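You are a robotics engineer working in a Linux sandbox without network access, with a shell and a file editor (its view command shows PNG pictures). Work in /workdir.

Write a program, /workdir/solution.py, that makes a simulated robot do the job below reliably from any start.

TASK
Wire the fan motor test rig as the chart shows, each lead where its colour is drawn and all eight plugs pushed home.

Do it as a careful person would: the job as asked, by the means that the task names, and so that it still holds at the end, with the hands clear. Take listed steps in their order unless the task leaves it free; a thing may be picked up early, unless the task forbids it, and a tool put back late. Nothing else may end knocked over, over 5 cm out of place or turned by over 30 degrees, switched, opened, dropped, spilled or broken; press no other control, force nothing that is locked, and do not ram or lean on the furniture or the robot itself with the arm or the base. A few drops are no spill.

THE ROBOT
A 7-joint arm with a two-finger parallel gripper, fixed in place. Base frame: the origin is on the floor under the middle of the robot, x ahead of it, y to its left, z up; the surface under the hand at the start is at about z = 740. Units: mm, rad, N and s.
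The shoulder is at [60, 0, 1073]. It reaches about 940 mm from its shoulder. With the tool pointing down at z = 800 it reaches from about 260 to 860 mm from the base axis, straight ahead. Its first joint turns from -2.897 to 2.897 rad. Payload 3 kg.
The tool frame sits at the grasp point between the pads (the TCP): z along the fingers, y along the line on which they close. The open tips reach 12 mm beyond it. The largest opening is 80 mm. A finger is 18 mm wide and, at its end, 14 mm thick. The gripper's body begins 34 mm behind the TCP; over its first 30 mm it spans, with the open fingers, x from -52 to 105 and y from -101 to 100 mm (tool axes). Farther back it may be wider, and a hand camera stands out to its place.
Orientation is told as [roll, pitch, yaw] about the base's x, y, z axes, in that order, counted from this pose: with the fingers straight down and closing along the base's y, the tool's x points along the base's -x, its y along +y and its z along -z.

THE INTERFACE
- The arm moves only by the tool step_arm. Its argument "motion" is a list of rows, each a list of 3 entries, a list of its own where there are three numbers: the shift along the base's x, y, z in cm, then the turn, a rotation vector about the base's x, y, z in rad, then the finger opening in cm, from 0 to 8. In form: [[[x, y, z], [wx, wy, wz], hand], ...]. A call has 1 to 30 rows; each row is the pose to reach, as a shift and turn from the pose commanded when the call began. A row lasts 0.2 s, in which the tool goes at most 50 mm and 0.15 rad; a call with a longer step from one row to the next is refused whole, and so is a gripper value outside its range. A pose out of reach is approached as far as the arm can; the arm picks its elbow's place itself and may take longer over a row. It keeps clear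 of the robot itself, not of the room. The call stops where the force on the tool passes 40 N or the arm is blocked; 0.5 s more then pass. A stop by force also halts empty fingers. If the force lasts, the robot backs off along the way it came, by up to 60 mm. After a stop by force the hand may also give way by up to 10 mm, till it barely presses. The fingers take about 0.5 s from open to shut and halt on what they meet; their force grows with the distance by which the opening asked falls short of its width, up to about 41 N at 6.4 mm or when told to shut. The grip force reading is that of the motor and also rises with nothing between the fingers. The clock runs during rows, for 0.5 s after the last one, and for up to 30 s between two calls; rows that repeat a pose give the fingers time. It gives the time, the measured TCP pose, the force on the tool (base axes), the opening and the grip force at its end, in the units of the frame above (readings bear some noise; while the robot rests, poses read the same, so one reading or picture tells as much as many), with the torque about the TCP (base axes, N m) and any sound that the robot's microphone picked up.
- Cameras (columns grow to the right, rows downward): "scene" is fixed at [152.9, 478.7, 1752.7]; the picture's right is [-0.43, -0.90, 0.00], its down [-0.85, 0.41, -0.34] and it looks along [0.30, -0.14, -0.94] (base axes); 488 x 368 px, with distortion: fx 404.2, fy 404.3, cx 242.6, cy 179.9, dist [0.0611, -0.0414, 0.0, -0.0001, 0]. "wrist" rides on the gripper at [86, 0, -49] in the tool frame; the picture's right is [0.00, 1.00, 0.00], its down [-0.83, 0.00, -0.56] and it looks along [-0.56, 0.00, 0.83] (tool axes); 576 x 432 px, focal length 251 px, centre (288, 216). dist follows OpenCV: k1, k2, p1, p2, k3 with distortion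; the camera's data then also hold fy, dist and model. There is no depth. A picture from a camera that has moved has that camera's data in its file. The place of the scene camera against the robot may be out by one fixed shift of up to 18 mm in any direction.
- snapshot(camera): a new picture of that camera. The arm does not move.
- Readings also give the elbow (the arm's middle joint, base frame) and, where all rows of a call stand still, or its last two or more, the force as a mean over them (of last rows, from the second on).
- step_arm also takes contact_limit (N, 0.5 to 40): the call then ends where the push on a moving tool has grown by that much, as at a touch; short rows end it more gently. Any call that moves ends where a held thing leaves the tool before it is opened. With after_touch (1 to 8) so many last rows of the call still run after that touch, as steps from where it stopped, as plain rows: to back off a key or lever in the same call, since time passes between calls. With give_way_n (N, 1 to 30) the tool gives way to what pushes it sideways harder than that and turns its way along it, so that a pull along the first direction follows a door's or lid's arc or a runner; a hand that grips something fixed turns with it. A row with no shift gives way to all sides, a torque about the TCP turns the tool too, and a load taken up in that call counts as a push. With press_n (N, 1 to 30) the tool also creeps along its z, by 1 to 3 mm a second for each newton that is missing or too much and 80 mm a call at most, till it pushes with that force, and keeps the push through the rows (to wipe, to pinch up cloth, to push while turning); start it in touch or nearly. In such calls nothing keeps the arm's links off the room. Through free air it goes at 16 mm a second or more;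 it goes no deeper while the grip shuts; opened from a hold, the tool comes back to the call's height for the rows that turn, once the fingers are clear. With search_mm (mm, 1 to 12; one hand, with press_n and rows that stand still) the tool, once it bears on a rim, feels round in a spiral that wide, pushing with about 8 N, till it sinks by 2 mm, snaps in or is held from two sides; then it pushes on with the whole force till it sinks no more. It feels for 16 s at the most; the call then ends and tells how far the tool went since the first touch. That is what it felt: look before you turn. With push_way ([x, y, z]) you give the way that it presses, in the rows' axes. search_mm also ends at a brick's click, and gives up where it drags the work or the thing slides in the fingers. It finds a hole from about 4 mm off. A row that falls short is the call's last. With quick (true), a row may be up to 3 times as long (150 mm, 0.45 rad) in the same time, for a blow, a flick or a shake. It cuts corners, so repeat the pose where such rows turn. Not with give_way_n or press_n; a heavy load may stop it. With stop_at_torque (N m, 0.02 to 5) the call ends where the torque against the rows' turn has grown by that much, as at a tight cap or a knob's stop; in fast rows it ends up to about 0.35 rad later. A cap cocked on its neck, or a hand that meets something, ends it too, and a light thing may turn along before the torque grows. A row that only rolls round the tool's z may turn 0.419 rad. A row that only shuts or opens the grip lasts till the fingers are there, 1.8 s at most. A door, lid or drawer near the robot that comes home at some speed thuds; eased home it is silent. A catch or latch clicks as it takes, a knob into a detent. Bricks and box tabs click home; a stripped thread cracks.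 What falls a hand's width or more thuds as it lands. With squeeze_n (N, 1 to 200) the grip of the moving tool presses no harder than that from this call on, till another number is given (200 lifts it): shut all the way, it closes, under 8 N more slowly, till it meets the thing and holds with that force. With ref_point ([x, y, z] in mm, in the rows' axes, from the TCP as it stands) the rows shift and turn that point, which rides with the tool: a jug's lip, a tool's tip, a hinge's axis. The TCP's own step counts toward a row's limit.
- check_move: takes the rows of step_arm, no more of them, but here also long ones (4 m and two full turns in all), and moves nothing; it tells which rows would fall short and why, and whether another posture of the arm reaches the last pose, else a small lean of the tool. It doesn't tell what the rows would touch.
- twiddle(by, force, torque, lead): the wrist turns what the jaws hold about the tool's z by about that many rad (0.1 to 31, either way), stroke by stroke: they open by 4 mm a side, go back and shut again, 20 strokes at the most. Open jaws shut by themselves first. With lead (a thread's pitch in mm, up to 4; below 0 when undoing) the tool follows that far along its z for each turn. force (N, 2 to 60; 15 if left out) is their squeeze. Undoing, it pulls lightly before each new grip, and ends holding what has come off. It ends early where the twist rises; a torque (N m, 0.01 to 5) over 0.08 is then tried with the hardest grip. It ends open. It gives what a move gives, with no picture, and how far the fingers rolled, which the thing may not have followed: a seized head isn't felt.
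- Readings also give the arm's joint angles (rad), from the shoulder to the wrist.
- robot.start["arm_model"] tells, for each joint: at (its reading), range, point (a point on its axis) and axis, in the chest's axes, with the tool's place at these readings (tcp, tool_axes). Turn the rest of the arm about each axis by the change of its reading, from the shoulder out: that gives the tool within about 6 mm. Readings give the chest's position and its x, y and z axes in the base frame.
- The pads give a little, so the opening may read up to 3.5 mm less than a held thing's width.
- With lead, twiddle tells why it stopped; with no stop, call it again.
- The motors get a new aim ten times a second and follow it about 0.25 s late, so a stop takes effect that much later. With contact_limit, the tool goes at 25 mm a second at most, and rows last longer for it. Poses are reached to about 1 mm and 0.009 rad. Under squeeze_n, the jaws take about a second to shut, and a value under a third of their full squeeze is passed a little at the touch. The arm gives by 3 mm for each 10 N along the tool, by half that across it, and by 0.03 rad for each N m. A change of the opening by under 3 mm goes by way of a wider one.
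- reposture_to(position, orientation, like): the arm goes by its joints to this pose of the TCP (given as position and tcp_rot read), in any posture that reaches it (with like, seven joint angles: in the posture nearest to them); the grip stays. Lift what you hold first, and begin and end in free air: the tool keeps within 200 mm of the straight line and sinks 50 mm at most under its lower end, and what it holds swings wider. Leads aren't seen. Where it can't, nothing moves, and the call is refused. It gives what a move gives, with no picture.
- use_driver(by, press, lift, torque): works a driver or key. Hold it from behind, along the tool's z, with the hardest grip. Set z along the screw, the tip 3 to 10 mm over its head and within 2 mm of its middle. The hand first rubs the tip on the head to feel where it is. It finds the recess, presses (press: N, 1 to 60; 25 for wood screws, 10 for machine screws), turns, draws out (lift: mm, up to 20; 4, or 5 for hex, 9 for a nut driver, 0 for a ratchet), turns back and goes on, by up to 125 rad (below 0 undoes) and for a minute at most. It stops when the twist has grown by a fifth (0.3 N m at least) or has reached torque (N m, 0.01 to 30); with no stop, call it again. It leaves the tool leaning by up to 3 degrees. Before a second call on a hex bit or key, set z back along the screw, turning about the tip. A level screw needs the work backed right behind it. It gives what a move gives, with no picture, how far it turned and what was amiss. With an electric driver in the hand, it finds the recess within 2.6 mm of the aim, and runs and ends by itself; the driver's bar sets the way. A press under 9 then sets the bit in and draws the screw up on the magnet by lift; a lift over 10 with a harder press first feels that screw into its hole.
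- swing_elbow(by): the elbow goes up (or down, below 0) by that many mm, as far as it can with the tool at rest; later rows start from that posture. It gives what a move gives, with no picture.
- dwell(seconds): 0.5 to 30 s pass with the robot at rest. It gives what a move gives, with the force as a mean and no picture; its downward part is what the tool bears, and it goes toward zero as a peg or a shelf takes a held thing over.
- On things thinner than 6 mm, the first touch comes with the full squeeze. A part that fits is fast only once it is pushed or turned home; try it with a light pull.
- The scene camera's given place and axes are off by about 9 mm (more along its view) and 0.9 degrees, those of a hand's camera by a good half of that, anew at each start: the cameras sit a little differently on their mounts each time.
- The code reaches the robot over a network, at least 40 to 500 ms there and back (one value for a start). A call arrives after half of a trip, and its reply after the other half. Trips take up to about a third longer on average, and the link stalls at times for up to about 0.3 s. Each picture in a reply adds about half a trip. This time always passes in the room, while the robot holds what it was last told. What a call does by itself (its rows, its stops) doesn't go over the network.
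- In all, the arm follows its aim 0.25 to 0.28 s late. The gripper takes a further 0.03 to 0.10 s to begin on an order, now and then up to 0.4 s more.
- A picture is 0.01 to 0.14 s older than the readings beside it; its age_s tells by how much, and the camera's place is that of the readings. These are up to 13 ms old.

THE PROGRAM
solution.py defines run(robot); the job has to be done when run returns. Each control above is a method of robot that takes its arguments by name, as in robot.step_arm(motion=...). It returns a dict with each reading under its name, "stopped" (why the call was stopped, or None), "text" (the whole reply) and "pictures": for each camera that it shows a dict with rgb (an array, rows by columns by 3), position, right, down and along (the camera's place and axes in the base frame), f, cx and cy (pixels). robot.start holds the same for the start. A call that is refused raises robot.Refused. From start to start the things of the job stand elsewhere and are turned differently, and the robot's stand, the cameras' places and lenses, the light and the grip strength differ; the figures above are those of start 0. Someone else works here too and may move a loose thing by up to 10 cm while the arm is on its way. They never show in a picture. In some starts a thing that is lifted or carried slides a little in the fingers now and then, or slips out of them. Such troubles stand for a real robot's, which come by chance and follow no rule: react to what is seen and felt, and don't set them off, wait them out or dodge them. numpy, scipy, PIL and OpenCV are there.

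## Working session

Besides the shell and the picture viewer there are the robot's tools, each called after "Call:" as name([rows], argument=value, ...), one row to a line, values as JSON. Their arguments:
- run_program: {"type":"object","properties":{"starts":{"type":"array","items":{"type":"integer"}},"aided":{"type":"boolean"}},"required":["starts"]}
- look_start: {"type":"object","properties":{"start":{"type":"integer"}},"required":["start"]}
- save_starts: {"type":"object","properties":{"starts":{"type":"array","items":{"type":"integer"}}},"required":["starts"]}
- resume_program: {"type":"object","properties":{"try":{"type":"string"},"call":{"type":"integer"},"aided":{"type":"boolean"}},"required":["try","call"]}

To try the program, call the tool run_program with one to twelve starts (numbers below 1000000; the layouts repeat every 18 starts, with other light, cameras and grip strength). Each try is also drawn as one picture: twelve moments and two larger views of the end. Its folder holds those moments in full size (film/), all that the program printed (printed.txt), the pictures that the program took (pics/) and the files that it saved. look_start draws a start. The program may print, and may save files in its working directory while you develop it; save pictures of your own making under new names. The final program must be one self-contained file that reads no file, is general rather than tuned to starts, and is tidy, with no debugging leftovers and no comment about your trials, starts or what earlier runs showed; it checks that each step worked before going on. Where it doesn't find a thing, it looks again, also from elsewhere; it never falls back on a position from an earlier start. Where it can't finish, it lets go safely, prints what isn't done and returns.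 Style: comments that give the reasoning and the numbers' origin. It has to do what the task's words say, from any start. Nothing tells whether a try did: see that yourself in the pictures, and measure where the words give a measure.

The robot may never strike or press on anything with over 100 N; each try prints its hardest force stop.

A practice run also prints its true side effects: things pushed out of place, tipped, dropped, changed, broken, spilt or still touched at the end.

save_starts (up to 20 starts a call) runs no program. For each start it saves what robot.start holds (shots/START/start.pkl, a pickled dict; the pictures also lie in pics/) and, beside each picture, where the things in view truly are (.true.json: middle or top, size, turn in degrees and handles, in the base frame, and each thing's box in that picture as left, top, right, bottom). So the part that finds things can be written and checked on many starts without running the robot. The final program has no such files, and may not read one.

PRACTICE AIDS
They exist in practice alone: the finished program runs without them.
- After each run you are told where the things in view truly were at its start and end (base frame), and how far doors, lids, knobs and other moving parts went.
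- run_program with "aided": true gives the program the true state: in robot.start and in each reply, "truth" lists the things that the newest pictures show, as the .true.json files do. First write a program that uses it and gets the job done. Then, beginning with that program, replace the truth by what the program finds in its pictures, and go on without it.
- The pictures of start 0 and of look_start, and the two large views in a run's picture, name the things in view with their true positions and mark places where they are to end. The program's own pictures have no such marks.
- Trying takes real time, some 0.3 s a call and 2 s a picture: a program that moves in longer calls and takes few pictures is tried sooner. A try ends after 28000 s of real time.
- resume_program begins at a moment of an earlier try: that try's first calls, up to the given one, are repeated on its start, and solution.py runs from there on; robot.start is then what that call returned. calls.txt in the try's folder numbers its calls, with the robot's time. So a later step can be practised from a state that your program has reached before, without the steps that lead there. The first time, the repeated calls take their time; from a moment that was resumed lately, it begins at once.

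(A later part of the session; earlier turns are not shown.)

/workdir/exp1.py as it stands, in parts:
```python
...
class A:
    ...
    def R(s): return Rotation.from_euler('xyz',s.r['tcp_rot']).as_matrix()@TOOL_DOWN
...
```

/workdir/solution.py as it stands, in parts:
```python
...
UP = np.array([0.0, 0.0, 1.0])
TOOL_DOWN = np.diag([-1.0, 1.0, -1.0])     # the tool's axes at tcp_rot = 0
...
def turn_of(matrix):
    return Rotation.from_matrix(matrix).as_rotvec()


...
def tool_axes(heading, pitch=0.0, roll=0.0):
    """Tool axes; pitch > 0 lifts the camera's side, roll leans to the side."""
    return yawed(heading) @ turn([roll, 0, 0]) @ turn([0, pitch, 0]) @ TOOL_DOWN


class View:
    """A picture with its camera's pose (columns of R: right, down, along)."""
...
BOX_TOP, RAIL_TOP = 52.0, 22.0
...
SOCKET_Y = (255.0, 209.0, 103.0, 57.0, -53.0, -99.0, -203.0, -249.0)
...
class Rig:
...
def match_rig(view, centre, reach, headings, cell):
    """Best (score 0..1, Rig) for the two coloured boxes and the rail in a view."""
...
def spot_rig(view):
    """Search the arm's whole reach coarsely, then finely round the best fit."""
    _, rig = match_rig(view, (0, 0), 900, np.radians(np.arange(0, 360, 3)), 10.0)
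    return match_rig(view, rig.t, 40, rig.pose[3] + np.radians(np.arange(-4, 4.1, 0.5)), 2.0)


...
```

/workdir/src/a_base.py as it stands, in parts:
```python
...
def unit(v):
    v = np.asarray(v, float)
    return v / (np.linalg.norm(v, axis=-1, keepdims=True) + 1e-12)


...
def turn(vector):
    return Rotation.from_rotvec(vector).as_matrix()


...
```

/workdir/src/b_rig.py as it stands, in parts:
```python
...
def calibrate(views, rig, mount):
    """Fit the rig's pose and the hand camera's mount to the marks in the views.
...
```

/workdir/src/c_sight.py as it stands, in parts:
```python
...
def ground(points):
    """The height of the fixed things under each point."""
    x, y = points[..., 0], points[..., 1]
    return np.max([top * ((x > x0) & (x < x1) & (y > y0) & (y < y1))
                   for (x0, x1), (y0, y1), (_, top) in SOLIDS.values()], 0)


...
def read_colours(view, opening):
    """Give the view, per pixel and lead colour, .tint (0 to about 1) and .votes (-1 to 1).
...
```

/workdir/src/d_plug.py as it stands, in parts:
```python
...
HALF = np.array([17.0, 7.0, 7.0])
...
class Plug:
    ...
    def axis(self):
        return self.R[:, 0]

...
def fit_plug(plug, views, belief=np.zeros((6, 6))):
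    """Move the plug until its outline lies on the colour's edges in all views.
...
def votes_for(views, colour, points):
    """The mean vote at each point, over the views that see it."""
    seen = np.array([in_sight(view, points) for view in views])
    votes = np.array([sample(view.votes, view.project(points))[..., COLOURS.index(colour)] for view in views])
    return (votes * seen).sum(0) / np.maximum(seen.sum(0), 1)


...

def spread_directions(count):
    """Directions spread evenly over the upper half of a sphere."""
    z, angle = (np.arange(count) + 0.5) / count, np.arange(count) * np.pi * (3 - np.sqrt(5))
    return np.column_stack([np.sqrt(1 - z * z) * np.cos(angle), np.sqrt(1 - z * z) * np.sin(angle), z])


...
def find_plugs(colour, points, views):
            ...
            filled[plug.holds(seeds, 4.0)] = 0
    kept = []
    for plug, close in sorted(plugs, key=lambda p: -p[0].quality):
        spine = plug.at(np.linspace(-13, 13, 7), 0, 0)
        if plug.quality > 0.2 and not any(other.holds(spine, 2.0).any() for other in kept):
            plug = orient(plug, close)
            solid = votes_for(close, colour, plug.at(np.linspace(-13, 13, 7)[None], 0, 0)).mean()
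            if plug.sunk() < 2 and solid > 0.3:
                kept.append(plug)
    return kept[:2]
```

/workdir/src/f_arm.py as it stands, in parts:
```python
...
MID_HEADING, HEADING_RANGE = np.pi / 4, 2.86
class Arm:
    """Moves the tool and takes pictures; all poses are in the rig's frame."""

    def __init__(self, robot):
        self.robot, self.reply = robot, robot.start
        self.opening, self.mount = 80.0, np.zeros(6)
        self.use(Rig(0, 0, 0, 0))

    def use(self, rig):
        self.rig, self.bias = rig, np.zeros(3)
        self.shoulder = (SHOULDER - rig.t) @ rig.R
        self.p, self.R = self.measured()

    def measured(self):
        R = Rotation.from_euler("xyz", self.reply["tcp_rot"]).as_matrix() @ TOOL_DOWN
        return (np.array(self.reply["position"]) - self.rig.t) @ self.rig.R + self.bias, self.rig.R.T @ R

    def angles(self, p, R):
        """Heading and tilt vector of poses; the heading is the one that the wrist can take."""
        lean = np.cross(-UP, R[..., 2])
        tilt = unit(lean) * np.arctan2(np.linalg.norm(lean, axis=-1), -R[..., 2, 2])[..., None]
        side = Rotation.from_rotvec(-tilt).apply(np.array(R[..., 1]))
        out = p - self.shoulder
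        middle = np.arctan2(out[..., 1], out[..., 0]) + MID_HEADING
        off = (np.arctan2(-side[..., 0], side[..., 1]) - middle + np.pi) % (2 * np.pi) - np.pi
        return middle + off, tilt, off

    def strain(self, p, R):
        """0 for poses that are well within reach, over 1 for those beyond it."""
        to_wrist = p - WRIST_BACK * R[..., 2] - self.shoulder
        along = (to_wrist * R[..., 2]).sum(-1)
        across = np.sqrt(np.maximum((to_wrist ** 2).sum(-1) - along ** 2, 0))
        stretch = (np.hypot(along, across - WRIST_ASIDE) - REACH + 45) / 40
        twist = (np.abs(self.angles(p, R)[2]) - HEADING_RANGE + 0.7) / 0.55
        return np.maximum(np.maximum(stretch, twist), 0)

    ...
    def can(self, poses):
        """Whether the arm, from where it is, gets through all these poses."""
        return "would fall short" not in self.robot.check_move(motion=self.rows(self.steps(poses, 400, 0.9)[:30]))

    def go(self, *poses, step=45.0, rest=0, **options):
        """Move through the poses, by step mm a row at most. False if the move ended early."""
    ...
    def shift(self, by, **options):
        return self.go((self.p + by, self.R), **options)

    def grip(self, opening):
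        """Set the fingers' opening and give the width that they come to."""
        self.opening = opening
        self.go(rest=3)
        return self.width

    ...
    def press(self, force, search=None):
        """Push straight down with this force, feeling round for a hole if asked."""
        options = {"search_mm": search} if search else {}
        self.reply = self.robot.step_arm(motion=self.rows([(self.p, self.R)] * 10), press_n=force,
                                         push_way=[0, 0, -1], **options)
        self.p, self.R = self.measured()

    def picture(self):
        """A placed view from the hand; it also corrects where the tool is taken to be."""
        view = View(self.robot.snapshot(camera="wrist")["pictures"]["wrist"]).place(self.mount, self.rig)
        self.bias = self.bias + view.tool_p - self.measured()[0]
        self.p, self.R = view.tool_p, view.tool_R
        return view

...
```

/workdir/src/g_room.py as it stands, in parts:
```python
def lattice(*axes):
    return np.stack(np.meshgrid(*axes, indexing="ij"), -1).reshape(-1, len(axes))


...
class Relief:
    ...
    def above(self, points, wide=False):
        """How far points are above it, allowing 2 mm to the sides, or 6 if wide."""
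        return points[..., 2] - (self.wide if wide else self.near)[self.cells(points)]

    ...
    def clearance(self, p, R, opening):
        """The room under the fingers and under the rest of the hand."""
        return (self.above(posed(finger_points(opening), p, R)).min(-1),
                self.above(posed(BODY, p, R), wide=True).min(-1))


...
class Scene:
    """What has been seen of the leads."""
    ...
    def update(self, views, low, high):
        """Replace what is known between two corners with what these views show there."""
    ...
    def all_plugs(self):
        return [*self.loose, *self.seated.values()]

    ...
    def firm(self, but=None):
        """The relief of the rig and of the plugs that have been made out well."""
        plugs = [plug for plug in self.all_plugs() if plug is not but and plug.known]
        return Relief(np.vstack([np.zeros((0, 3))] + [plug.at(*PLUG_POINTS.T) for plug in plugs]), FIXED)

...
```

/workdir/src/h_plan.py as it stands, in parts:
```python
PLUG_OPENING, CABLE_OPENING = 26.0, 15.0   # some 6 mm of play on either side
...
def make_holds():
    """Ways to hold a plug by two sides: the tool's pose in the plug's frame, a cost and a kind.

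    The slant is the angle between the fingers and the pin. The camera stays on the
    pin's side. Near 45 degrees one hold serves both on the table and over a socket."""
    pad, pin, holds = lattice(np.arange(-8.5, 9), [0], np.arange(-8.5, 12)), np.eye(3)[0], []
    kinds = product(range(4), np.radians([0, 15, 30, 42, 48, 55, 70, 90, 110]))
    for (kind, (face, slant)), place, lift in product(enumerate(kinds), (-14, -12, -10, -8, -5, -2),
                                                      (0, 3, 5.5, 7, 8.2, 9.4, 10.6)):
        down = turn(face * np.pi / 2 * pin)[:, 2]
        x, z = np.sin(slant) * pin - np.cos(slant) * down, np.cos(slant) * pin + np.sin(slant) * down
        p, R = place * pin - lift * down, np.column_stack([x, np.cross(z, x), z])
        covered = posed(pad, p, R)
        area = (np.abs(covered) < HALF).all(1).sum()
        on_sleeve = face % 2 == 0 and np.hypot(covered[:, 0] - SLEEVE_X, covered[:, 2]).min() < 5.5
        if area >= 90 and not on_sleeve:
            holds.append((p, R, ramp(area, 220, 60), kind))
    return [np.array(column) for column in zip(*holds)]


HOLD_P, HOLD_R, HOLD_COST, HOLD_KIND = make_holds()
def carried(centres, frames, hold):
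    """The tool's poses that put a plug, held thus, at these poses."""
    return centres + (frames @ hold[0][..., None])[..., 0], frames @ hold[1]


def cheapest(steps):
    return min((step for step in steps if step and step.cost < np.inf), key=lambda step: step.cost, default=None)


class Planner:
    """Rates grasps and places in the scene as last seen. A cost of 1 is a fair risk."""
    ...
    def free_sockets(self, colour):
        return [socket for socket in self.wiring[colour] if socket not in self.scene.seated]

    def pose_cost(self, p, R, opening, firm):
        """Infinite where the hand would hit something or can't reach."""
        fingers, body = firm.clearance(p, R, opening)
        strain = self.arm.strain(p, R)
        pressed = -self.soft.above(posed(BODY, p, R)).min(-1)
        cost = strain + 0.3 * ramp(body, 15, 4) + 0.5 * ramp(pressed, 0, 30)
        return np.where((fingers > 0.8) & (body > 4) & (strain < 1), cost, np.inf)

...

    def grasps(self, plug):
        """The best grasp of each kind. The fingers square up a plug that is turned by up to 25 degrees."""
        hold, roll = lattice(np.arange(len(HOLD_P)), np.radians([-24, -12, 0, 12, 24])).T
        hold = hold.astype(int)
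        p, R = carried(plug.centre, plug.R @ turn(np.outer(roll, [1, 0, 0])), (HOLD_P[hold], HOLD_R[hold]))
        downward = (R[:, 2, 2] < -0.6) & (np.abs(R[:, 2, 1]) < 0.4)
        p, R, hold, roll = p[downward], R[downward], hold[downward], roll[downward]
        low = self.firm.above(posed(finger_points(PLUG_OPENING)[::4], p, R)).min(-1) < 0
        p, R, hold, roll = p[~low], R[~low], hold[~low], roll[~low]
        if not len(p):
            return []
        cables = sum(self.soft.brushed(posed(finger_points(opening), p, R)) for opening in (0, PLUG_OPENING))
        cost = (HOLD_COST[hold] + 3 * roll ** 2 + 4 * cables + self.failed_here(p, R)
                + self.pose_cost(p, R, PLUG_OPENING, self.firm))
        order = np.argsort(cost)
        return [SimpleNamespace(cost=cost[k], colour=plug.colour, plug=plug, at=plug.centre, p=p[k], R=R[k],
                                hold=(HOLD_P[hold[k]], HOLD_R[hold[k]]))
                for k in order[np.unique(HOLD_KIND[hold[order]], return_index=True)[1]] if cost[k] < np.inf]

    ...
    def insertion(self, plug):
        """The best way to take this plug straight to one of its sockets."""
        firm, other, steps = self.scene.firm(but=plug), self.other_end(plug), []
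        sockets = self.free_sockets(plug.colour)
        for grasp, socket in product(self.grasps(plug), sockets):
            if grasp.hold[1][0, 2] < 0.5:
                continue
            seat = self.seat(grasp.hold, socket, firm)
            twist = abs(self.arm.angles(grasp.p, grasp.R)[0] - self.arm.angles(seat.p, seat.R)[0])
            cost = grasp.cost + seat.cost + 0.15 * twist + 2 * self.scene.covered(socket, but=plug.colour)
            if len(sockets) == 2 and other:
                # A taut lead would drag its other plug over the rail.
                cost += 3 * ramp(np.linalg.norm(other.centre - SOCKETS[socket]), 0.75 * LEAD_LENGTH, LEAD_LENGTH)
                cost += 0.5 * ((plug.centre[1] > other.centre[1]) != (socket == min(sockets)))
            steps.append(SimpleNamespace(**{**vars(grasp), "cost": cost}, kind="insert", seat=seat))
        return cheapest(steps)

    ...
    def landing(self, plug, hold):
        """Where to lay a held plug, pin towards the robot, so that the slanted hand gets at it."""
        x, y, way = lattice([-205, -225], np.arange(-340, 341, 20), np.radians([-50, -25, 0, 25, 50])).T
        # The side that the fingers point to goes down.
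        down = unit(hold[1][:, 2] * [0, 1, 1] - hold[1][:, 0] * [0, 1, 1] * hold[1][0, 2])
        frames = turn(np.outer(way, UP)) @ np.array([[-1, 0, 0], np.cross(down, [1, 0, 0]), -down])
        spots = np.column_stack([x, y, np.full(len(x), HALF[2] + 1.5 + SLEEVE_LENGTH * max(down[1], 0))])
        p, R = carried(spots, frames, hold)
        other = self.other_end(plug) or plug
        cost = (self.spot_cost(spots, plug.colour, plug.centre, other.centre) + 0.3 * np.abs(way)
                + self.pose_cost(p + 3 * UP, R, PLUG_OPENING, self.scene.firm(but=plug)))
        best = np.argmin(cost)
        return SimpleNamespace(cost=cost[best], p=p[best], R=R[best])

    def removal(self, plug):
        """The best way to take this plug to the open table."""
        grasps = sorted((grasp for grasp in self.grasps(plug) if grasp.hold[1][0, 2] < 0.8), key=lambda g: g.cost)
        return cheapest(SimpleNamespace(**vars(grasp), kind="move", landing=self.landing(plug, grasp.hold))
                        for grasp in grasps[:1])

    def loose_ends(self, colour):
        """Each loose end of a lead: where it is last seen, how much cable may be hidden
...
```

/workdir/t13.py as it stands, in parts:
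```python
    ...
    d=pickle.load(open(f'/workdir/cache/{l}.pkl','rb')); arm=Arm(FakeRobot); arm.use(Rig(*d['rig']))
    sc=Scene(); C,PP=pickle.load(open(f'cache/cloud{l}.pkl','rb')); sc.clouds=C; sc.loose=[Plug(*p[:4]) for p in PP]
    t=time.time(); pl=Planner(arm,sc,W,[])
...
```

```bash
cd /workdir && python - <<'E'
s=open('src/h_plan.py').read()
s=s.replace('''    The slant is the angle between the fingers and the pin. The camera stays on the
    pin's side. Near 45 degrees one hold serves both on the table and over a socket."""''','''    The slant is the angle between the fingers and the pin. Near 45 degrees, with the
    camera on the pin's side, one hold serves both on the table and over a socket."""''')
s=s.replace('''    kinds = product(range(4), np.radians([0, 15, 30, 42, 48, 55, 70, 90, 110]))
    for (kind, (face, slant)), place, lift in product(enumerate(kinds), (-14, -12, -10, -8, -5, -2),
                                                      (0, 3, 5.5, 7, 8.2, 9.4, 10.6)):
        down = turn(face * np.pi / 2 * pin)[:, 2]
''','''    kinds = product(range(4), np.radians([0, 15, 30, 42, 48, 55, 70, 90, 110, -70, -90, -110]))
    for (kind, (face, slant)), place, lift in product(enumerate(kinds), (-14, -12, -10, -8.5, -5, -2),
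                                                      (0, 3, 5, 6.2, 7.5, 8.8, 10.2)):
        down = turn(face * np.pi / 2 * pin)[:, 2]
''')
s=s.replace("p, R = place * pin - lift * down, np.column_stack([x, np.cross(z, x), z])","p, R = place * pin - lift * down * np.copysign(1, slant), np.column_stack([x, np.cross(z, x), z])")
s=s.replace('''    def grasps(self, plug):
        """The best grasp of each kind. The fingers square up a plug that is turned by up to 25 degrees."""
        hold, roll = lattice(np.arange(len(HOLD_P)), np.radians([-24, -12, 0, 12, 24])).T
''','''    def grasps(self, plug, firm):
        """The best grasp of each kind. The fingers square up a plug that is turned by up to 35 degrees."""
        level = (np.arctan2(plug.R[2, 2], plug.R[2, 1]) + np.pi / 4) % (np.pi / 2) - np.pi / 4
        rolls = [-0.42, -0.21, 0, 0.21, 0.42] if abs(plug.axis[2]) > 0.7 else np.unique([0, np.clip(level, -0.6, 0.6)])
        hold, roll = lattice(np.arange(len(HOLD_P)), rolls).T
''')
s=s.replace("np.abs(R[:, 2, 1]) < 0.4","np.abs(R[:, 2, 1]) < 0.3").replace("low = self.firm.above","low = firm.above").replace("+ self.pose_cost(p, R, PLUG_OPENING, self.firm))\n        order","+ self.pose_cost(p, R, PLUG_OPENING, firm))\n        order")
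s=s.replace("product(self.grasps(plug), sockets)","product(self.grasps(plug, firm), sockets)")
s=s.replace("down = unit(hold[1][:, 2] * [0, 1, 1] - hold[1][:, 0] * [0, 1, 1] * hold[1][0, 2])","down = unit(hold[1][:, 2] * [0, 1, 1])")
s=s.replace('''        grasps = sorted((grasp for grasp in self.grasps(plug) if grasp.hold[1][0, 2] < 0.8), key=lambda g: g.cost)
        return cheapest(SimpleNamespace(**vars(grasp), kind="move", landing=self.landing(plug, grasp.hold))
                        for grasp in grasps[:1])
''','''        grasp = cheapest(grasp for grasp in self.grasps(plug, self.scene.firm(but=plug)) if grasp.hold[1][0, 2] < 0.8)
        return grasp and SimpleNamespace(**vars(grasp), kind="move", landing=self.landing(plug, grasp.hold))
''')
open('src/h_plan.py','w').write(s)
s=open('src/d_plug.py').read()
s=s.replace('''def spread_directions(count):''','''def settled(plug):
    """A plug that is within the fit's error of resting on the ground lies flat on it."""
    floor = ground(plug.centre)
    if plug.centre[2] - floor < HALF[2] + 1.3 and abs(plug.axis[2]) < 0.25:
        side = plug.R[:, 1 + np.argmax(np.abs(plug.R[2, 1:]))]
        side = side * np.sign(side[2])
        plug.R = turn(unit(np.cross(side, UP)) * np.arccos(min(side[2], 1))) @ plug.R
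        plug.centre[2] = floor + HALF[2]
    return plug


def spread_directions(count):''')
s=s.replace("kept.append(plug)\n    return kept[:2]","kept.append(settled(plug))\n    return kept[:2]")
open('src/d_plug.py','w').write(s)
E
sed -i 's/sc.loose=\[Plug(\*p\[:4\]) for p in PP\]/sc.loose=[settled(Plug(*p[:4])) for p in PP]/' t13.py
OMP_NUM_THREADS=1 python t13.py 0,1,3,5,8,12,15,16 | cut -c1-150
```

```text
1466 1.0
0 red [-51 377   7] t90 | I - | M - | F 0.2 h70 t0 hang63 z25
0 red [-41 202   7] t89 | I - | M - | F 0.4 h178 t0 hang95 z25
0 yel [-70 336   7] t89 | I - | M - | F 0.1 h32 t0 hang44 z29
0 yel [-40 129   7] t91 | I - | M - | F 0.4 h-3 t0 hang97 z23
0 blu [ -41 -247    8] t89 | I - | M - | F 0.9 h0 t0 hang107 z58
0 blu [ -37 -381    7] t90 | I - | M - | F 0.7 h-72 t0 hang43 z35
0 bla [-17 -22  52] hid113 | I - | M - | F 1.3 h97 t0 hang142 z71
0 bla [-20   4  56] hid113 | I - | M - | F 0.8 h120 t0 hang130 z61
time 2.1922049522399902
1 red [-186  265    8] t87 | I - | M - | F 0.4 h26 t0 hang38 z34
1 red [-219  279   26] t90 | I 1.9 h200 t36 a55 s1 h0 | M 1.1 h197 t20 a110 | F 0.3 h173 t0 hang71 z9
1 yel [  0 315   7] t90 | I - | M - | F 0.7 h76 t0 hang62 z41
1 yel [-101   43   34] t1 | I 0.5 h5 t40 a42 s0 h0 | M 0.0 h5 t40 a42 | F 0.5 h97 t0 hang77 z6
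1 blu [ -26 -389    7] t89 | I - | M 0.9 h-92 t0 a90 | F 0.9 h-37 t0 hang97 z18
1 blu [ -19 -312    7] t90 | I - | M - | F 0.8 h-37 t0 hang23 z18
1 bla [ -60 -165   52] hid20 | I - | M - | F 0.1 h-20 t0 hang62 z34
1 bla [-60   4  84] hid20 | I - | M - | F 1.0 h12 t0 hang151 z21
time 2.690725088119507
3 red [-130  355    7] t89 | I 2.5 h213 t41 a48 s1 h-40 | M 0.4 h33 t0 a90 | F 0.5 h24 t0 hang29 z4
3 red [-58  93   7] t90 | I - | M - | F 0.4 h167 t0 hang95 z58
3 yel [-43  10  27] t27 | I - | M - | F 0.4 h-7 t0 hang101 z24
3 yel [-46 -21  35] t14 | I 1.9 h37 t15 a30 s4 h-49 | M 0.8 h48 t27 a42 | F 0.3 h-7 t0 hang91 z24
3 blu [ -88 -373    7] t90 | I - | M - | F 1.0 h-77 t0 hang60 z19
3 blu [ -46 -371    7] t90 | I - | M 2.2 h-81 t0 a90 | F 1.1 h-23 t0 hang65 z27
3 bla [-136 -336    5] t105 | I - | M 3.7 h17 t4 a110 | F 1.2 h-97 t0 hang184 z28
3 bla [ -52 -110   23] hid154 | I - | M - | F 1.7 h-97 t0 hang245 z28
time 2.6744377613067627
5 red [-69 403   7] t89 | I - | M 0.6 h158 t0 a90 | F 0.1 h66 t0 hang63 z39
5 red [-101  379    7] t90 | I - | M - | F 0.0 h190 t0 hang53 z11
5 yel [-14 -16  34] t10 | I 2.0 h93 t10 a0 s0 h-49 | M - | F 0.6 h-79 t0 hang57 z56
5 yel [ -6 323  10] t87 | I 1.8 h150 t32 a55 s0 h-49 | M 0.7 h150 t17 a70 | F 0.8 h76 t0 hang39 z27
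5 blu [ -52 -230   25] t90 | I - | M - | F 0.2 h-25 t0 hang37 z45
5 blu [  -6 -165   12] t95 | I - | M - | F 0.7 h-5 t0 hang58 z20
5 bla [ -21 -419    7] t89 | I - | M - | F 1.2 h47 t0 hang149 z34
5 bla [ -56 -377    7] t90 | I - | M 0.6 h32 t0 a90 | F 0.6 h47 t0 hang70 z34
time 1.9779813289642334
8 red [ 85 323   7] t90 | I - | M - | F 0.7 h105 t0 hang133 z19
8 red [ 35 300   7] t90 | I - | M - | F 0.2 h105 t0 hang71 z19
8 yel [-48 -81  34] t3 | I 1.6 h4 t16 a15 s4 h10 | M 0.0 h4 t42 a42 | F 1.0 h-30 t0 hang70 z24
8 yel [  13 -159   34] t13 | I - | M - | F 1.4 h-99 t24 hang87 z62
8 blu [ -44 -364    7] t89 | I - | M 0.7 h37 t19 a110 | F 0.2 h-75 t0 hang72 z25
8 blu [ -77 -236   34] t4 | I 0.5 h0 t12 a15 s5 h0 | M 0.7 h-1 t38 a42 | F 0.4 h38 t0 hang83 z9
8 bla [-151 -192   37] hid122 | I - | M - | F 0.7 h-109 t0 hang136 z37
8 bla [ -44 -256   64] hid122 | I - | M - | F 1.1 h-96 t0 hang122 z64
time 3.449089527130127
12 red [112 366  18] t105 | I - | M - | F 2.3 h74 t0 hang254 z3
12 red [ 47 384  22] t104 | I - | M - | F 0.8 h183 t0 hang64 z64
12 yel [-58 -70  14] t92 | I - | M - | F 1.0 h127 t0 hang137 z68
12 yel [-16 169  21] t23 | I - | M - | F 1.1 h15 t0 hang75 z53
12 blu [ -87 -334    7] t90 | I - | M 0.7 h-81 t0 a90 | F 0.5 h119 t0 hang107 z55
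12 blu [ -59 -269   11] t91 | I - | M - | F 1.5 h37 t0 hang164 z41
12 bla [-205 -108    5] hid126 | I - | M - | F 1.2 h124 t0 hang139 z3
12 bla [-39 -13  36] hid126 | I - | M - | F 1.5 h56 t0 hang178 z25
time 2.391526222229004
15 red [  1 296   7] t90 | I - | M - | F 0.3 h182 t0 hang55 z20
15 red [-61 -34  13] t91 | I - | M - | F 1.2 h130 t0 hang103 z25
15 yel [-57  36  31] t16 | I 1.4 h4 t38 a55 s0 h-49 | M 0.3 h4 t38 a55 | F 0.4 h137 t0 hang102 z15
15 yel [-120  358    7] t89 | I - | M 0.3 h198 t0 a90 | F 0.8 h79 t0 hang123 z5
15 blu [-204 -383    7] t90 | I 3.3 h61 t34 a55 s6 h-30 | M 1.7 h61 t0 a90 | F 1.1 h-95 t0 hang38 z18
15 blu [-145 -360    7] t90 | I - | M 0.4 h-98 t0 a90 | F 0.7 h-95 t0 hang35 z18
15 bla [-130  -55    7] t89 | I - | M - | F 0.1 h43 t0 hang56 z7
15 bla [-155  -25    7] t90 | I - | M 0.6 h152 t19 a110 | F 0.0 h3 t0 hang53 z7
time 2.0993542671203613
16 red [-204  361    8] t76 | I - | M 0.1 h74 t34 a110 | F 0.1 h174 t0 hang47 z7
16 red [-154  330    7] t89 | I 2.4 h221 t41 a48 s2 h-49 | M 0.1 h41 t0 a90 | F 0.4 h179 t0 hang85 z6
16 yel [-60 -31   7] t89 | I - | M - | F 0.8 h115 t0 hang46 z40
16 yel [-42 334   7] t89 | I - | M - | F 0.6 h43 t0 hang55 z25
16 blu [ -61 -177   32] t6 | I 0.2 h83 t9 a15 s6 h0 | M 0.2 h84 t36 a42 | F 0.2 h73 t0 hang33 z28
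16 blu [-57 -95  12] t101 | I - | M - | F 0.4 h61 t0 hang71 z48
16 bla [-185  -51   25] t61 | I 3.2 h190 t6 a55 s3 h0 | M 1.4 h9 t28 a90 | F 0.2 h101 t0 hang64 z27
16 bla [-171  -93    7] t90 | I - | M 0.2 h-74 t0 a90 | F 0.4 h-8 t0 hang59 z4
time 2.306638479232788
```

```bash
cd /workdir && python - <<'E'
s=open('src/f_arm.py').read()
s=s.replace('''    def strain(self, p, R):''','''    def upright(self, p, R, at):
        """Axes that point straight down at another place, turned as little as the wrist allows."""
        heading, _, _ = self.angles(p, R)
        middle = self.angles(at, TOOL_DOWN)
        middle = middle[0] - middle[2]
        return tool_axes(np.clip(heading, middle - HEADING_RANGE + 0.6, middle + HEADING_RANGE - 0.6))

    def strain(self, p, R):''')
s=s.replace('''        middle = self.angles(at, TOOL_DOWN)
        middle = middle[0] - middle[2]
''','''        middle = self.mid_heading(at)
''')
s=s.replace('''        out = p - self.shoulder
        middle = np.arctan2(out[..., 1], out[..., 0]) + MID_HEADING
''','''        middle = self.mid_heading(p)
''')
s=s.replace('''    def angles(self, p, R):''','''    def mid_heading(self, p):
        out = p - self.shoulder
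        return np.arctan2(out[..., 1], out[..., 0]) + MID_HEADING

    def angles(self, p, R):''')
open('src/f_arm.py','w').write(s)
E
cat > src/i_job.py <<'E'
CRUISE = 150.0                             # the TCP's height for crossing plugs, switch and motor
# Where the camera stands for a survey: place, heading and pitch in degrees. One row looks
# from the front, the other from behind, down into the gap between rail and boxes.
STATIONS = ([((-250, -300, 250), -15, 10)] + [((-240, y, 250), 0, 10) for y in (-150, 0, 150, 300)]
            + [((-190, 380, 250), 0, 0)] + [((-45, y, 240), 165 + y / 12, 22) for y in (360, 210, 70, -70, -200, -320)])
TABLE_LOW, TABLE_HIGH = np.array([-300.0, -470.0, 2.0]), np.array([150.0, 470.0, 100.0])


class Stuck(Exception):
    """The job can't be carried on."""


def raised(p, height):
    return np.array([p[0], p[1], max(p[2], height)])


def camera_pose(place, heading, pitch):
    R = tool_axes(np.radians(heading), np.radians(pitch))
    return place - R @ CAMERA_AT, R


class Job:
    def __init__(self, robot):
        self.robot, self.arm, self.scene = robot, Arm(robot), Scene()
        self.wiring, self.failures = {}, []

    def planner(self):
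        return Planner(self.arm, self.scene, self.wiring, self.failures)

    # ----- getting about

    def route(self, p, R):
        """The shortest of a few ways to a pose that keeps clear of the wall, the chart and the rig."""
        arm = self.arm

        def room(poses):
            points, axes = (np.array(column) for column in zip(*poses))
            return np.minimum(*FIXED.clearance(points, axes, arm.opening)).min()

        def inward(q):
            return np.array([min(q[0], -150), np.clip(q[1], -260, 330), max(q[2], CRUISE + 30)])

        a, b = inward(arm.p), inward(p)
        ways = ([], [(a, arm.R)], [(b, R)], [(a, arm.R), (b, R)],
                [(a, arm.upright(arm.p, arm.R, a)), (b, arm.upright(p, R, b))])
        need = min(20, room([(arm.p, arm.R), (p, R)]) - 1)
        return next((way for way in ways if room(arm.steps(way + [(p, R)], 15, 0.1)) > need), ways[-1]) + [(p, R)]

    def travel(self, p, R, **options):
        """Bring the empty hand to a pose, by way of the cruising height."""
        arm = self.arm
        for _ in range(2):
            if arm.p[2] < CRUISE - 25:
                arm.go((raised(arm.p, CRUISE), arm.R))
            if arm.go(*self.route(raised(p, CRUISE), R), (p, R), **options):
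                return True
            self.unwind()
        return False

    def unwind(self):
        """Give the arm a fresh posture, high over the middle of the open table."""
        arm, middle = self.arm, np.array([-230.0, 60.0, 280.0])
        arm.go((raised(arm.p, CRUISE + 30), arm.R))
        arm.go(*self.route(middle, arm.upright(arm.p, arm.R, middle)))
        arm.unwind(middle)

    # ----- looking

    def pictures(self, poses):
        self.arm.opening = 80.0
        return [self.arm.picture() for p, R in poses if self.travel(p, R, rest=2)]

    def locate(self):
        """Find the rig, then calibrate the hand's camera on it during a first survey."""
        arm = self.arm
        score, rig = max((spot_rig(View(picture)) for picture in self.robot.start["pictures"].values()),
                         key=lambda found: found[0])
        arm.use(rig)
        over = self.pictures([camera_pose((-250, 0, 380), 0, 10)])[0].place(arm.mount, Rig(0, 0, 0, 0))
        score, rig = match_rig(over, rig.t, 60, rig.pose[3] + np.radians(np.arange(-6, 6.1, 0.5)), 2.0)
        arm.use(rig)
        views = self.pictures([camera_pose(*station) for station in STATIONS])
        rig, arm.mount, agree = calibrate(views, rig, arm.mount)
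        if agree < 30:
            raise Stuck("the rig was not found")
        arm.use(rig)
        self.scene.update([read_colours(view, 80.0) for view in views], TABLE_LOW, TABLE_HIGH)

    def survey(self, y_low=-470, y_high=470):
        """Look over the table again between these limits."""
        stations = [s for s in STATIONS if y_low - 130 < s[0][1] < y_high + 130]
        if self.arm.angles(self.arm.p, self.arm.R)[0] > np.pi / 2:
            stations.reverse()
        views = [read_colours(view, 80.0) for view in self.pictures([camera_pose(*s) for s in stations])]
        low, high = TABLE_LOW.copy(), TABLE_HIGH.copy()
        low[1], high[1] = max(y_low, low[1]), min(y_high, high[1])
        self.scene.update(views, low, high)

    def look_closely(self, point):
        """Look at one place from four sides, the hand standing as near above it as there is room."""
        arm, poses = self.arm, []
        shifts = lattice(np.arange(-120, 1, 15), np.arange(-60, 121, 15), [0])
        for heading in (-55, 25, 110, 185):
            R = np.repeat([tool_axes(np.radians(heading), np.radians(8))], len(shifts), 0)
            p = raised(point + 90 * UP, CRUISE - 20) + shifts + 15 * R[0, :, 0] * [-1, -1, 0]
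            cost = (np.linalg.norm(shifts, axis=1) + 1000 * (np.minimum(*FIXED.clearance(p, R, 80.0)) < 15)
                    + 1000 * (arm.strain(p, R) > 0.7))
            if cost.min() < 1000:
                poses.append((p[np.argmin(cost)], R[0]))
        if arm.angles(arm.p, arm.R)[0] > 1.0:
            poses.reverse()
        views = [read_colours(view, 80.0) for view in self.pictures(poses)]
        if len(views) >= 3:
            centre = np.round(point / CELL) * CELL
            self.scene.update(views, np.maximum(centre - [70, 70, 1000], TABLE_LOW),
                              np.minimum(centre + [70, 70, 1000], TABLE_HIGH))

    def sees(self, colour, points):
        """Whether a new picture shows this colour at these points."""
        view = read_colours(self.arm.picture(), self.arm.width)
        return votes_for([view], colour, points[None]).mean() > -0.1

    def held_plug(self, step):
        """The plug as it now sits between the fingers."""
        arm = self.arm
        view = read_colours(arm.picture(), arm.width)
        R = arm.R @ step.hold[1].T
        plug = Plug(step.colour, arm.p - R @ step.hold[0], R)
        view.hand[:] = False
        # The pads fix it across them; along them it may have slid by some mm and some degrees.
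        axes = np.kron(np.eye(2), arm.R)
        return fit_plug(plug, [view], axes @ np.diag(np.array([3, 0.5, 3, 0.2, 1.2, 0.2]) ** -2.0) @ axes.T)

    # ----- taking hold and letting go

    def take(self, step, opening, marks):
        """Come down on a grasp, if the marks still show the lead there, and shut the fingers."""
        arm = self.arm
        arm.opening = opening
        if not (self.travel(raised(step.p + 45 * UP, CRUISE), step.R)
                and arm.can([(step.p, step.R)])
                and arm.go((step.p + 45 * UP, step.R), step=20, rest=2)
                and self.sees(step.colour, marks)
                and arm.go((step.p + 6 * UP, step.R), contact_limit=6)):
            return False
        arm.go((step.p, step.R), step=1.5, rest=1, contact_limit=3)
        if np.linalg.norm(arm.p - step.p) > 3:
            return False
        arm.grip(0.0)
        return True

    def carry(self, *poses):
        """Move with a lead in the hand; a snag ends the move before the pull does harm."""
        return self.arm.go(*poses, step=20, contact_limit=7)

    def release(self, opening):
        self.arm.grip(opening)
        self.arm.go((raised(self.arm.p + 30 * UP, CRUISE), self.arm.R), step=15)

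    def set_down(self, below):
        """Lower what reaches so far below the TCP, where the hand is, and let go of it."""
        arm = self.arm
        firm = self.scene.firm()
        drop = min(min(firm.clearance(arm.p, arm.R, PLUG_OPENING)) - 6, firm.above(arm.p, wide=True) - below)
        if drop > 0:
            arm.shift(-drop * UP, contact_limit=4)
        self.release(PLUG_OPENING)

    def pick_plug(self, step):
        arm = self.arm
        if not self.take(step, PLUG_OPENING, step.plug.at(np.linspace(-10, 14, 7), 0, 0)):
            return False
        # The body reads 13 mm; anything else is a cable, a corner or nothing.
        if not (11.5 < arm.width < 14.8 and self.carry((arm.p + 25 * UP, arm.R))):
            arm.go((step.p + UP, step.R), contact_limit=4)
            self.release(PLUG_OPENING)
            return False
        self.scene.loose.remove(step.plug)
        return True

    def lay_plug(self, landing):
        arm = self.arm
        if (self.carry((raised(arm.p, CRUISE - 30), arm.R))
                and self.carry(*self.route(raised(landing.p, CRUISE - 30), landing.R), (landing.p + 8 * UP, landing.R))):
            arm.go((landing.p, landing.R), step=2, contact_limit=3)
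            self.release(PLUG_OPENING)
            return True
        self.set_down(25)
        return False

    # ----- the three kinds of step

    def move(self, step):
        return self.pick_plug(step) and self.lay_plug(step.landing)

    def insert(self, step):
        arm, seat = self.arm, step.seat
        if not self.pick_plug(step):
            return False
        # Coming from the front keeps the cable from winding round plugs that are in.
        hover = seat.p + (PIN_LENGTH + 28) * UP
        if (self.carry((raised(arm.p, CRUISE - 15), arm.R))
                and self.carry(*self.route(hover + [-110, 0, 5], seat.R), (hover, seat.R))):
            for _ in range(3):
                arm.go(rest=2)
                if arm.width < 11.5:
                    break
                if self.plug_in(step):
                    return True
                if not self.carry((raised(arm.p, hover[2]), arm.R)):
                    break
        if arm.width < 1:
            self.release(PLUG_OPENING)
        else:
            self.lay_plug(self.planner().landing(step.plug, step.hold))
        return False

    def plug_in(self, step):
        """Aim the held plug at its socket, feel the pin in and push it home."""
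        arm, socket = self.arm, step.seat.socket
        for height in (8, 4):
            plug = self.held_plug(step)
            if plug.quality < 0.25:
                return False
            step.hold = ((arm.p - plug.centre) @ plug.R, plug.R.T @ arm.R)
            lean = np.cross(plug.axis, -UP)
            home = Plug(step.colour, SOCKETS[socket] + HALF[0] * UP,
                        turn(unit(lean) * np.arcsin(np.linalg.norm(lean))) @ plug.R)
            p, R = carried(home.centre, home.R, step.hold)
            if min(self.scene.firm().clearance(p, R, PLUG_OPENING)) < 0:
                return False
            if not arm.go((p + (PIN_LENGTH + height) * UP, R), step=5, rest=2, contact_limit=4):
                return False
        arm.shift(-7 * UP, step=1.5, contact_limit=2)
        arm.press(15, search=5)
        snapped = "snap" in arm.reply["text"]
        if not snapped and arm.p[2] - p[2] < PIN_LENGTH - 5:
            arm.press(25)
            snapped = "snap" in arm.reply["text"]
        if not snapped and arm.p[2] - p[2] > 1.5:
            return False
        self.scene.seated[socket] = home
        arm.grip(PLUG_OPENING - 3)
        arm.shift(-35 * arm.R[:, 2], step=8)
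        return True

    def fetch(self, step):
        arm, end = self.arm, step.end
        marks = end.cable.beads[np.linalg.norm(end.cable.beads - step.at, axis=1) < 15]
        if not self.take(step, CABLE_OPENING, marks):
            return False
        if arm.width > 6:
            self.release(CABLE_OPENING + 5)
            return False
        # The plug comes out best straight upwards, and then hangs clear of the boxes.
        height = step.hang + 2 * HALF[0] + BOX_TOP
        top = np.array([min(end.at[0], max(arm.p[0], -20)), max(end.at[1], min(arm.p[1], -340)), height])
        if min(FIXED.clearance(top, arm.R, 0.0)) < 15:
            top[:2] = arm.p[:2]
        R = arm.upright(arm.p, arm.R, step.spot)
        if not (self.carry((arm.p + 12 * UP, arm.R), (raised(top, arm.p[2] + 20), arm.R))
                and self.carry(*self.route(step.spot + height * UP, R))):
            self.set_down(25)
            return False
        laid = self.carry((step.spot + (step.hang + 20) * UP, R), (step.rest + 30 * UP, R))
        self.set_down(25)
        return laid

    # ----- choosing

    def steps_for(self, planner, end, near=None):
        """The best step for one loose end, and whether it is an insertion that can wait."""
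        plug = end.plug if end.plug and end.plug.sure > 0.5 else None
        insertion = plug and planner.insertion(plug)
        if insertion and insertion.cost < 2.3:
            # A plug that stands on its pin falls as soon as a lead near it is moved.
            insertion.rank = 0 if plug.axis[2] < -0.9 else 2
            return insertion
        steps = [insertion, end.plug and planner.removal(end.plug), planner.fetch(end, near)]
        for step, charge in zip(steps, (0, 0.5, 1.5)):
            if step:
                step.cost += charge
                step.rank = 1
        return cheapest(steps)

    def choose(self, like=None):
        """The next step; or, after a closer look, the best one for the same end."""
        planner, steps = self.planner(), []
        for colour in [like.colour] if like else COLOURS:
            ends = planner.loose_ends(colour) if planner.free_sockets(colour) else []
            if like:
                place = like.end.at if like.kind == "fetch" else like.plug.sleeve
                ends = sorted(ends, key=lambda end: np.linalg.norm(end.at - place))[:1]
            steps += [self.steps_for(planner, end, like and like.at) for end in ends]
        return min(filter(None, steps), key=lambda step: 1.5 * step.rank + step.cost, default=None)

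    def work(self):
        self.locate()
        self.wiring = dict(red=[1, 2], yellow=[0, 4], blue=[5, 6], black=[3, 7])
        for _ in range(45):
            if len(self.scene.seated) == len(SOCKETS):
                return
            rough = self.choose()
            if rough is None:
                raise Stuck("no way was found to take hold of a lead")
            self.look_closely(rough.at)
            step = self.choose(rough)
            if step is None or np.linalg.norm(step.at - rough.at) > 55:
                self.failures.append((rough.p, rough.R))
                continue
            before = self.scene.clouds[step.colour][:, 1]
            if not getattr(self, step.kind)(step):
                self.failures.append((step.p, step.R))
            if self.arm.opening < 1:
                self.release(PLUG_OPENING)
            touched = np.r_[before, self.arm.p[1]]
            self.survey(CELL * (touched.min() // CELL) - 90, CELL * (touched.max() // CELL) + 90)
        raise Stuck("too many attempts")


def run(robot):
    job = Job(robot)
    try:
        job.work()
    except Stuck as reason:
        print("Not done:", reason)
E
cat > src/z_debug.py <<'E'

import time as _time, pickle as _pickle, traceback as _tb
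np.set_printoptions(precision=1, suppress=True, linewidth=200)
_T0=_time.time(); _LOG=[]; _J=[None]; _N=[0]; _TRUTH={}; _OUT=open('log.txt','w'); _RT={}
_BGR=dict(red=(40,40,255),yellow=(0,210,230),blue=(255,110,30),black=(0,0,0))
def _say(*a):
    j=_J[0]; print('[%d %.0fs]'%(_N[0],j.arm.reply.get('time',0) if j else 0),*a,file=_OUT,flush=True)
class _Robot:
    def __init__(s,r): s._r=r; s.start=r.start; s.Refused=r.Refused
    def __getattr__(s,n):
        f=getattr(s._r,n)
        def g(**k):
            t=_time.time(); r=f(**k); _N[0]+=1; e=_RT.setdefault(n,[0,0]); e[0]+=1; e[1]+=_time.time()-t
            if r.get('truth'): _TRUTH['t']=r['truth']
            if n=='step_arm' and (r['stopped'] or 'heard' in r['text']):
                _say('   stop:',(r['stopped'] or '')[:70],'|',r.get('heard'),'F',r['force'],'w',r['grip_width'],'went',r.get('the tool went since the first touch'))
            if n=='check_move' and 'would fall short' in r: _say('   check:',r['text'][:300].replace('\n',' '))
            return r
        return g
def _desc(s):
    if not s: return '-'
    arm=_J[0].arm
    h,t,_=arm.angles(s.p,s.R); o='%s %s c%.1f at%s h%d t%d'%(s.kind,s.colour,s.cost,np.round(s.at).astype(int),np.degrees(h),np.degrees(np.linalg.norm(t)))
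    if s.kind!='fetch': o+=' a%d q%.2f s%.1f'%(round(np.degrees(np.arccos(s.hold[1][0,2]))),s.plug.quality,s.plug.sure)
    if s.kind=='insert': o+=' sock%d h%d'%(s.seat.socket,np.degrees(arm.angles(s.seat.p,s.seat.R)[0]))
    if s.kind=='move': o+=' to%s'%np.round(s.landing.p)
    if s.kind=='fetch': o+=' hang%d(hid%d) end%s pz%.1f spot%s'%(s.hang,s.end.hidden,np.round(s.end.at).astype(int),s.p[2],s.spot[:2])
    return o
def _true(colour):
    rig=_J[0].arm.rig
    return [((np.array(o['centre'])-[*rig.t[:2],740])@rig.R,o['tilt']) for o in _TRUTH.get('t',[]) if o['name'].startswith(colour) and 'plug' in o['name']]
def _err(plug):
    T=_true(plug.colour)
    if not T: return ''
    c,t=min(T,key=lambda x:np.linalg.norm(x[0]-plug.at(9,4.5,0)))
    return 'err%s dt%d'%(plug.at(9,4.5,0)-c,np.degrees(np.arccos(-plug.axis[2]))-t)
def _draw(j,step=None):
    im=np.full((460,950,3),235,'u1'); f=lambda p:tuple(int(x) for x in (475-p[1],155-p[0]))
    for n,b in SOLIDS.items():
        a=np.array(b).T; cv2.rectangle(im,f(a[0]),f(a[1]),(150,190,150),1)
    for y in SOCKET_Y: cv2.circle(im,f([0,y]),3,(150,190,150),1)
    for c,P in j.scene.clouds.items():
        P=P[np.argsort(P[:,2])]; k=np.minimum(P[:,2:]/130,.7); col=np.array(_BGR[c])*(1-k)+k*np.array((255,255,255) if c!='black' else (255,0,255))
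        u,v=np.clip(475-P[:,1],0,948).astype(int),np.clip(155-P[:,0],0,458).astype(int)
        for a in (0,1):
            for b in (0,1): im[v+a,u+b]=col
    for p in j.scene.all_plugs():
        col=(0,160,0) if p.known else (160,160,160)
        cv2.line(im,f(p.at(-17,0,0)),f(p.tip),col,2); cv2.line(im,f(p.at(6,0,0)),f(p.sleeve),col,2)
    if step:
        for sgn in (-1,1): cv2.line(im,f(step.p+step.R@[-9,sgn*12,5]),f(step.p+step.R@[9,sgn*12,5]),(255,0,255),3)
        to=step.spot if step.kind=='fetch' else step.seat.p if step.kind=='insert' else step.landing.p
        cv2.arrowedLine(im,f(step.p),f(to),(255,0,255),1,tipLength=0.05)
        if step.kind=='fetch': cv2.line(im,f(to),f(step.rest),(255,0,255),1)
    cv2.putText(im,'%d %s'%(_N[0],step.kind if step else ''),(10,25),0,.8,(0,0,0),2)
    cv2.imwrite('plan%04d.png'%_N[0],im)
def _wrap(cls,name,before=None,after=None):
    f=getattr(cls,name)
    def g(s,*a,**k):
        if before: before(s,*a,**k)
        r=f(s,*a,**k)
        if after: after(s,r,*a,**k)
        return r
    setattr(cls,name,g)
_SUM=[]
def _state(j):
    return dict(rig=j.arm.rig.pose,mount=j.arm.mount,clouds={c:P.astype('i2') for c,P in j.scene.clouds.items()},failures=list(j.failures),wiring=j.wiring,
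      loose=[(p.colour,p.centre,p.R,p.quality,p.sure) for p in j.scene.loose],seated={k:(p.colour,p.centre,p.R,p.quality,p.sure) for k,p in j.scene.seated.items()})
def _b(s,step):
    _say('STEP',_desc(step),_err(step.plug) if step.kind!='fetch' else ''); _draw(s,step); _LOG.append(('state',_N[0],_state(s))); _SUM.append('%s%s'%(step.kind[0].upper(),step.colour[:3]))
def _a(s,r,step):
    _say('  ->',r,'q',np.array(s.arm.reply['joint angles'])); _SUM[-1]+='' if r else '!%d'%_N[0]
for _n in ('fetch','move','insert'): _wrap(Job,_n,_b,_a)
_wrap(Job,'choose',None,lambda s,r,like=None:_say('rough' if like is None else 'fine ',_desc(r)) if like is None or r is None or np.linalg.norm(r.at-like.at)>55 else None)
_wrap(Job,'take',None,lambda s,r,step,*a:_say('  take',r,'w',s.arm.width,'off',s.arm.measured()[0]-step.p))
_wrap(Job,'unwind',lambda s:_say('  unwind',s.arm.p,np.array(s.arm.reply['joint angles'])))
_wrap(Job,'set_down',lambda s,*a:_say('  set_down',s.arm.p,'w',s.arm.width))
_wrap(Job,'sees',None,lambda s,r,*a:None if r else _say('  not seen'))
def _h(s,r,step):
    R=s.arm.R@step.hold[1].T; c=s.arm.p-R@step.hold[0]
    _say('  held q%.2f shift%s turn%s'%(r.quality,(r.centre-c)@s.arm.R,np.degrees(turn_of(r.R@R.T))@s.arm.R),_err(r))
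    _LOG.append(('held',_N[0],step.colour,step.hold,s.arm.width))
_wrap(Job,'held_plug',None,_h)
_wrap(Job,'plug_in',None,lambda s,r,step:_say('  plug_in',r))
_wrap(Arm,'press',None,lambda s,r,*a,**k:_say('  pressed',s.p,s.reply.get('mean force')))
def _g(s,r,*poses,**k):
    if not r and not s.reply['stopped']: _say('   short',s.p,'wanted',poses[-1][0] if poses else None,np.array(s.reply['joint angles']))
_wrap(Arm,'go',None,_g)
_wrap(Arm,'picture',None,lambda s,r:_LOG.append(('pic',_N[0],s.width)))
_wrap(Scene,'update',None,lambda s,r,views,low,high:_LOG.append(('update',_N[0],len(views),low,high,_TRUTH.get('t'))))
_init=Job.__init__
def _i(s,robot): _init(s,robot); _J[0]=s
Job.__init__=_i
_run=run
def run(robot):
    try: _run(_Robot(robot))
    except Exception: print(_tb.format_exc()[-900:])
    j=_J[0]; _draw(j); _LOG.append(('state',_N[0],_state(j))); _pickle.dump(_LOG,open('log.pkl','wb'))
    _say(_RT,_time.process_time())
    print('seated',len(j.scene.seated),' '.join(_SUM),'| calls',_N[0],'sim %d real %d'%(j.arm.reply['time'],_time.time()-_T0))
E
cat > build.sh <<'E'
#!/bin/bash
cd /workdir
python - "$@" <<'P'
import glob,sys
files=sorted(glob.glob('src/[a-y]_*.py'))+[f if f!='debug' else 'src/z_debug.py' for f in sys.argv[1:]]
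open('solution.py','w').write('\n\n'.join(open(f).read().rstrip('\n')+'\n' for f in files))
P
python -c "import ast;ast.parse(open('solution.py').read())" && wc -l solution.py
E
chmod +x build.sh; cat > short.py <<'E'
_ch=Job.choose
def _c(s,like=None):
    if len(_SUM)>=5: raise Stuck('enough')
    return _ch(s,like)
Job.choose=_c
E
./build.sh debug short.py
```

```text
1585 solution.py
```

Call:
run_program(starts=[0,15,6], aided=true)

```text
start 0: the program ran to its end; ended at 386 s after 223 calls; force stops 0; side effects: none; picture: runs/012_start0/film.png
truly, at the start (base frame, mm): red test lead middle [305.0, 566.0, 760.0]; red plug middle [276.0, 709.0, 747.0], turned -123.0 degrees; red plug middle [395.0, 572.0, 747.0], turned -53.0 degrees; yellow test lead middle [353.0, 519.0, 755.0]; yellow plug middle [278.0, 662.0, 748.0], turned -51.0 degrees; yellow plug middle [446.0, 522.0, 747.0], turned 28.0 degrees; blue test lead middle [774.0, 255.0, 783.0]; blue plug middle [821.0, 161.0, 747.0], turned -85.0 degrees; blue plug middle [714.0, 253.0, 747.0], turned -134.0 degrees; black test lead middle [562.0, 412.0, 783.0]; black plug middle [612.0, 368.0, 747.0], turned 79.0 degrees; black plug middle [550.0, 442.0, 766.0], turned 144.0 degrees
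truly, at the end (base frame, mm): red test lead middle [385.0, 468.0, 759.0]; red plug middle [241.0, 469.0, 747.0], turned -42.0 degrees; red plug middle [395.0, 578.0, 747.0], turned 62.0 degrees; yellow test lead middle [414.0, 361.0, 752.0]; yellow plug middle [416.0, 283.0, 750.0], turned -160.0 degrees; yellow plug middle [450.0, 520.0, 747.0], turned -158.0 degrees; blue test lead middle [774.0, 255.0, 783.0]; blue plug middle [821.0, 161.0, 747.0], turned -85.0 degrees; blue plug middle [714.0, 253.0, 747.0], turned -134.0 degrees; black test lead middle [562.0, 412.0, 783.0]; black plug middle [612.0, 368.0, 747.0], turned 79.0 degrees; black plug middle [550.0, 442.0, 766.0], turned 144.0 degrees
Not done: enough
seated 0 Fyel Mred Fblu!117 Fbla!152 Myel | calls 223 sim 385 real 353

start 15: the program ran to its end; ended at 428 s after 238 calls; force stops 0; side effects: none; picture: runs/012_start15/film.png
truly, at the start (base frame, mm): red test lead middle [371.0, 555.0, 760.0]; red plug middle [319.0, 719.0, 747.0], turned -71.0 degrees; red plug middle [530.0, 443.0, 748.0], turned -166.0 degrees; yellow test lead middle [336.0, 524.0, 750.0]; yellow plug middle [189.0, 674.0, 747.0], turned 145.0 degrees; yellow plug middle [465.0, 496.0, 768.0], turned 56.0 degrees; blue test lead middle [651.0, 52.0, 753.0]; blue plug middle [654.0, 82.0, 747.0], turned -164.0 degrees; blue plug middle [698.0, 156.0, 747.0], turned 132.0 degrees; black test lead middle [445.0, 285.0, 745.0]; black plug middle [440.0, 387.0, 747.0], turned 92.0 degrees; black plug middle [493.0, 381.0, 747.0], turned 11.0 degrees
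truly, at the end (base frame, mm): red test lead middle [371.0, 555.0, 760.0]; red plug middle [318.0, 719.0, 747.0], turned -68.0 degrees; red plug middle [530.0, 443.0, 748.0], turned -166.0 degrees; yellow test lead middle [222.0, 605.0, 757.0]; yellow plug middle [169.0, 712.0, 747.0], turned 58.0 degrees; yellow plug middle [358.0, 679.0, 800.0], turned -4.0 degrees; blue test lead middle [590.0, 70.0, 736.0]; blue plug middle [652.0, 84.0, 747.0], turned 156.0 degrees; blue plug middle [514.0, 223.0, 747.0], turned -80.0 degrees; black test lead middle [418.0, 273.0, 745.0]; black plug middle [347.0, 363.0, 747.0], turned 120.0 degrees; black plug middle [493.0, 381.0, 747.0], turned 22.0 degrees; wiring chart middle [762.0, 632.0, 890.0], turned -39.0 degrees
Not done: enough
seated 1 Iyel Mbla!91 Mblu Mblu Mbla | calls 238 sim 428 real 371

start 6: the program ran to its end; ended at 366 s after 207 calls; force stops 0; side effects: none; picture: runs/012_start6/film.png
truly, at the start (base frame, mm): red test lead middle [311.0, 472.0, 765.0]; red plug middle [405.0, 429.0, 766.0], turned -74.0 degrees; red plug middle [294.0, 541.0, 747.0], turned -129.0 degrees; yellow test lead middle [353.0, 361.0, 755.0]; yellow plug middle [372.0, 500.0, 766.0], turned -5.0 degrees; yellow plug middle [494.0, 342.0, 766.0], turned -48.0 degrees; blue test lead middle [601.0, 108.0, 753.0]; blue plug middle [709.0, 120.0, 748.0], turned -130.0 degrees; blue plug middle [628.0, 174.0, 770.0], turned -45.0 degrees; black test lead middle [449.0, 247.0, 755.0]; black plug middle [471.0, 303.0, 770.0], turned -45.0 degrees; black plug middle [563.0, 262.0, 767.0], turned 171.0 degrees
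truly, at the end (base frame, mm): red test lead middle [311.0, 472.0, 765.0]; red plug middle [405.0, 429.0, 766.0], turned -74.0 degrees; red plug middle [294.0, 541.0, 747.0], turned -129.0 degrees; yellow test lead middle [353.0, 361.0, 755.0]; yellow plug middle [372.0, 500.0, 766.0], turned -5.0 degrees; yellow plug middle [494.0, 342.0, 766.0], turned -48.0 degrees; blue test lead middle [600.0, 105.0, 752.0]; blue plug middle [709.0, 120.0, 748.0], turned -129.0 degrees; blue plug middle [632.0, 169.0, 770.0], turned -50.0 degrees; black test lead middle [449.0, 247.0, 755.0]; black plug middle [471.0, 303.0, 770.0], turned -45.0 degrees; black plug middle [563.0, 262.0, 767.0], turned 171.0 degrees; wiring chart middle [737.0, 519.0, 890.0], turned -39.0 degrees
Not done: enough
seated 0 Fblu!45 Fbla!96 Fblu Fblu!172 Fblu!195 | calls 207 sim 365 real 268
```

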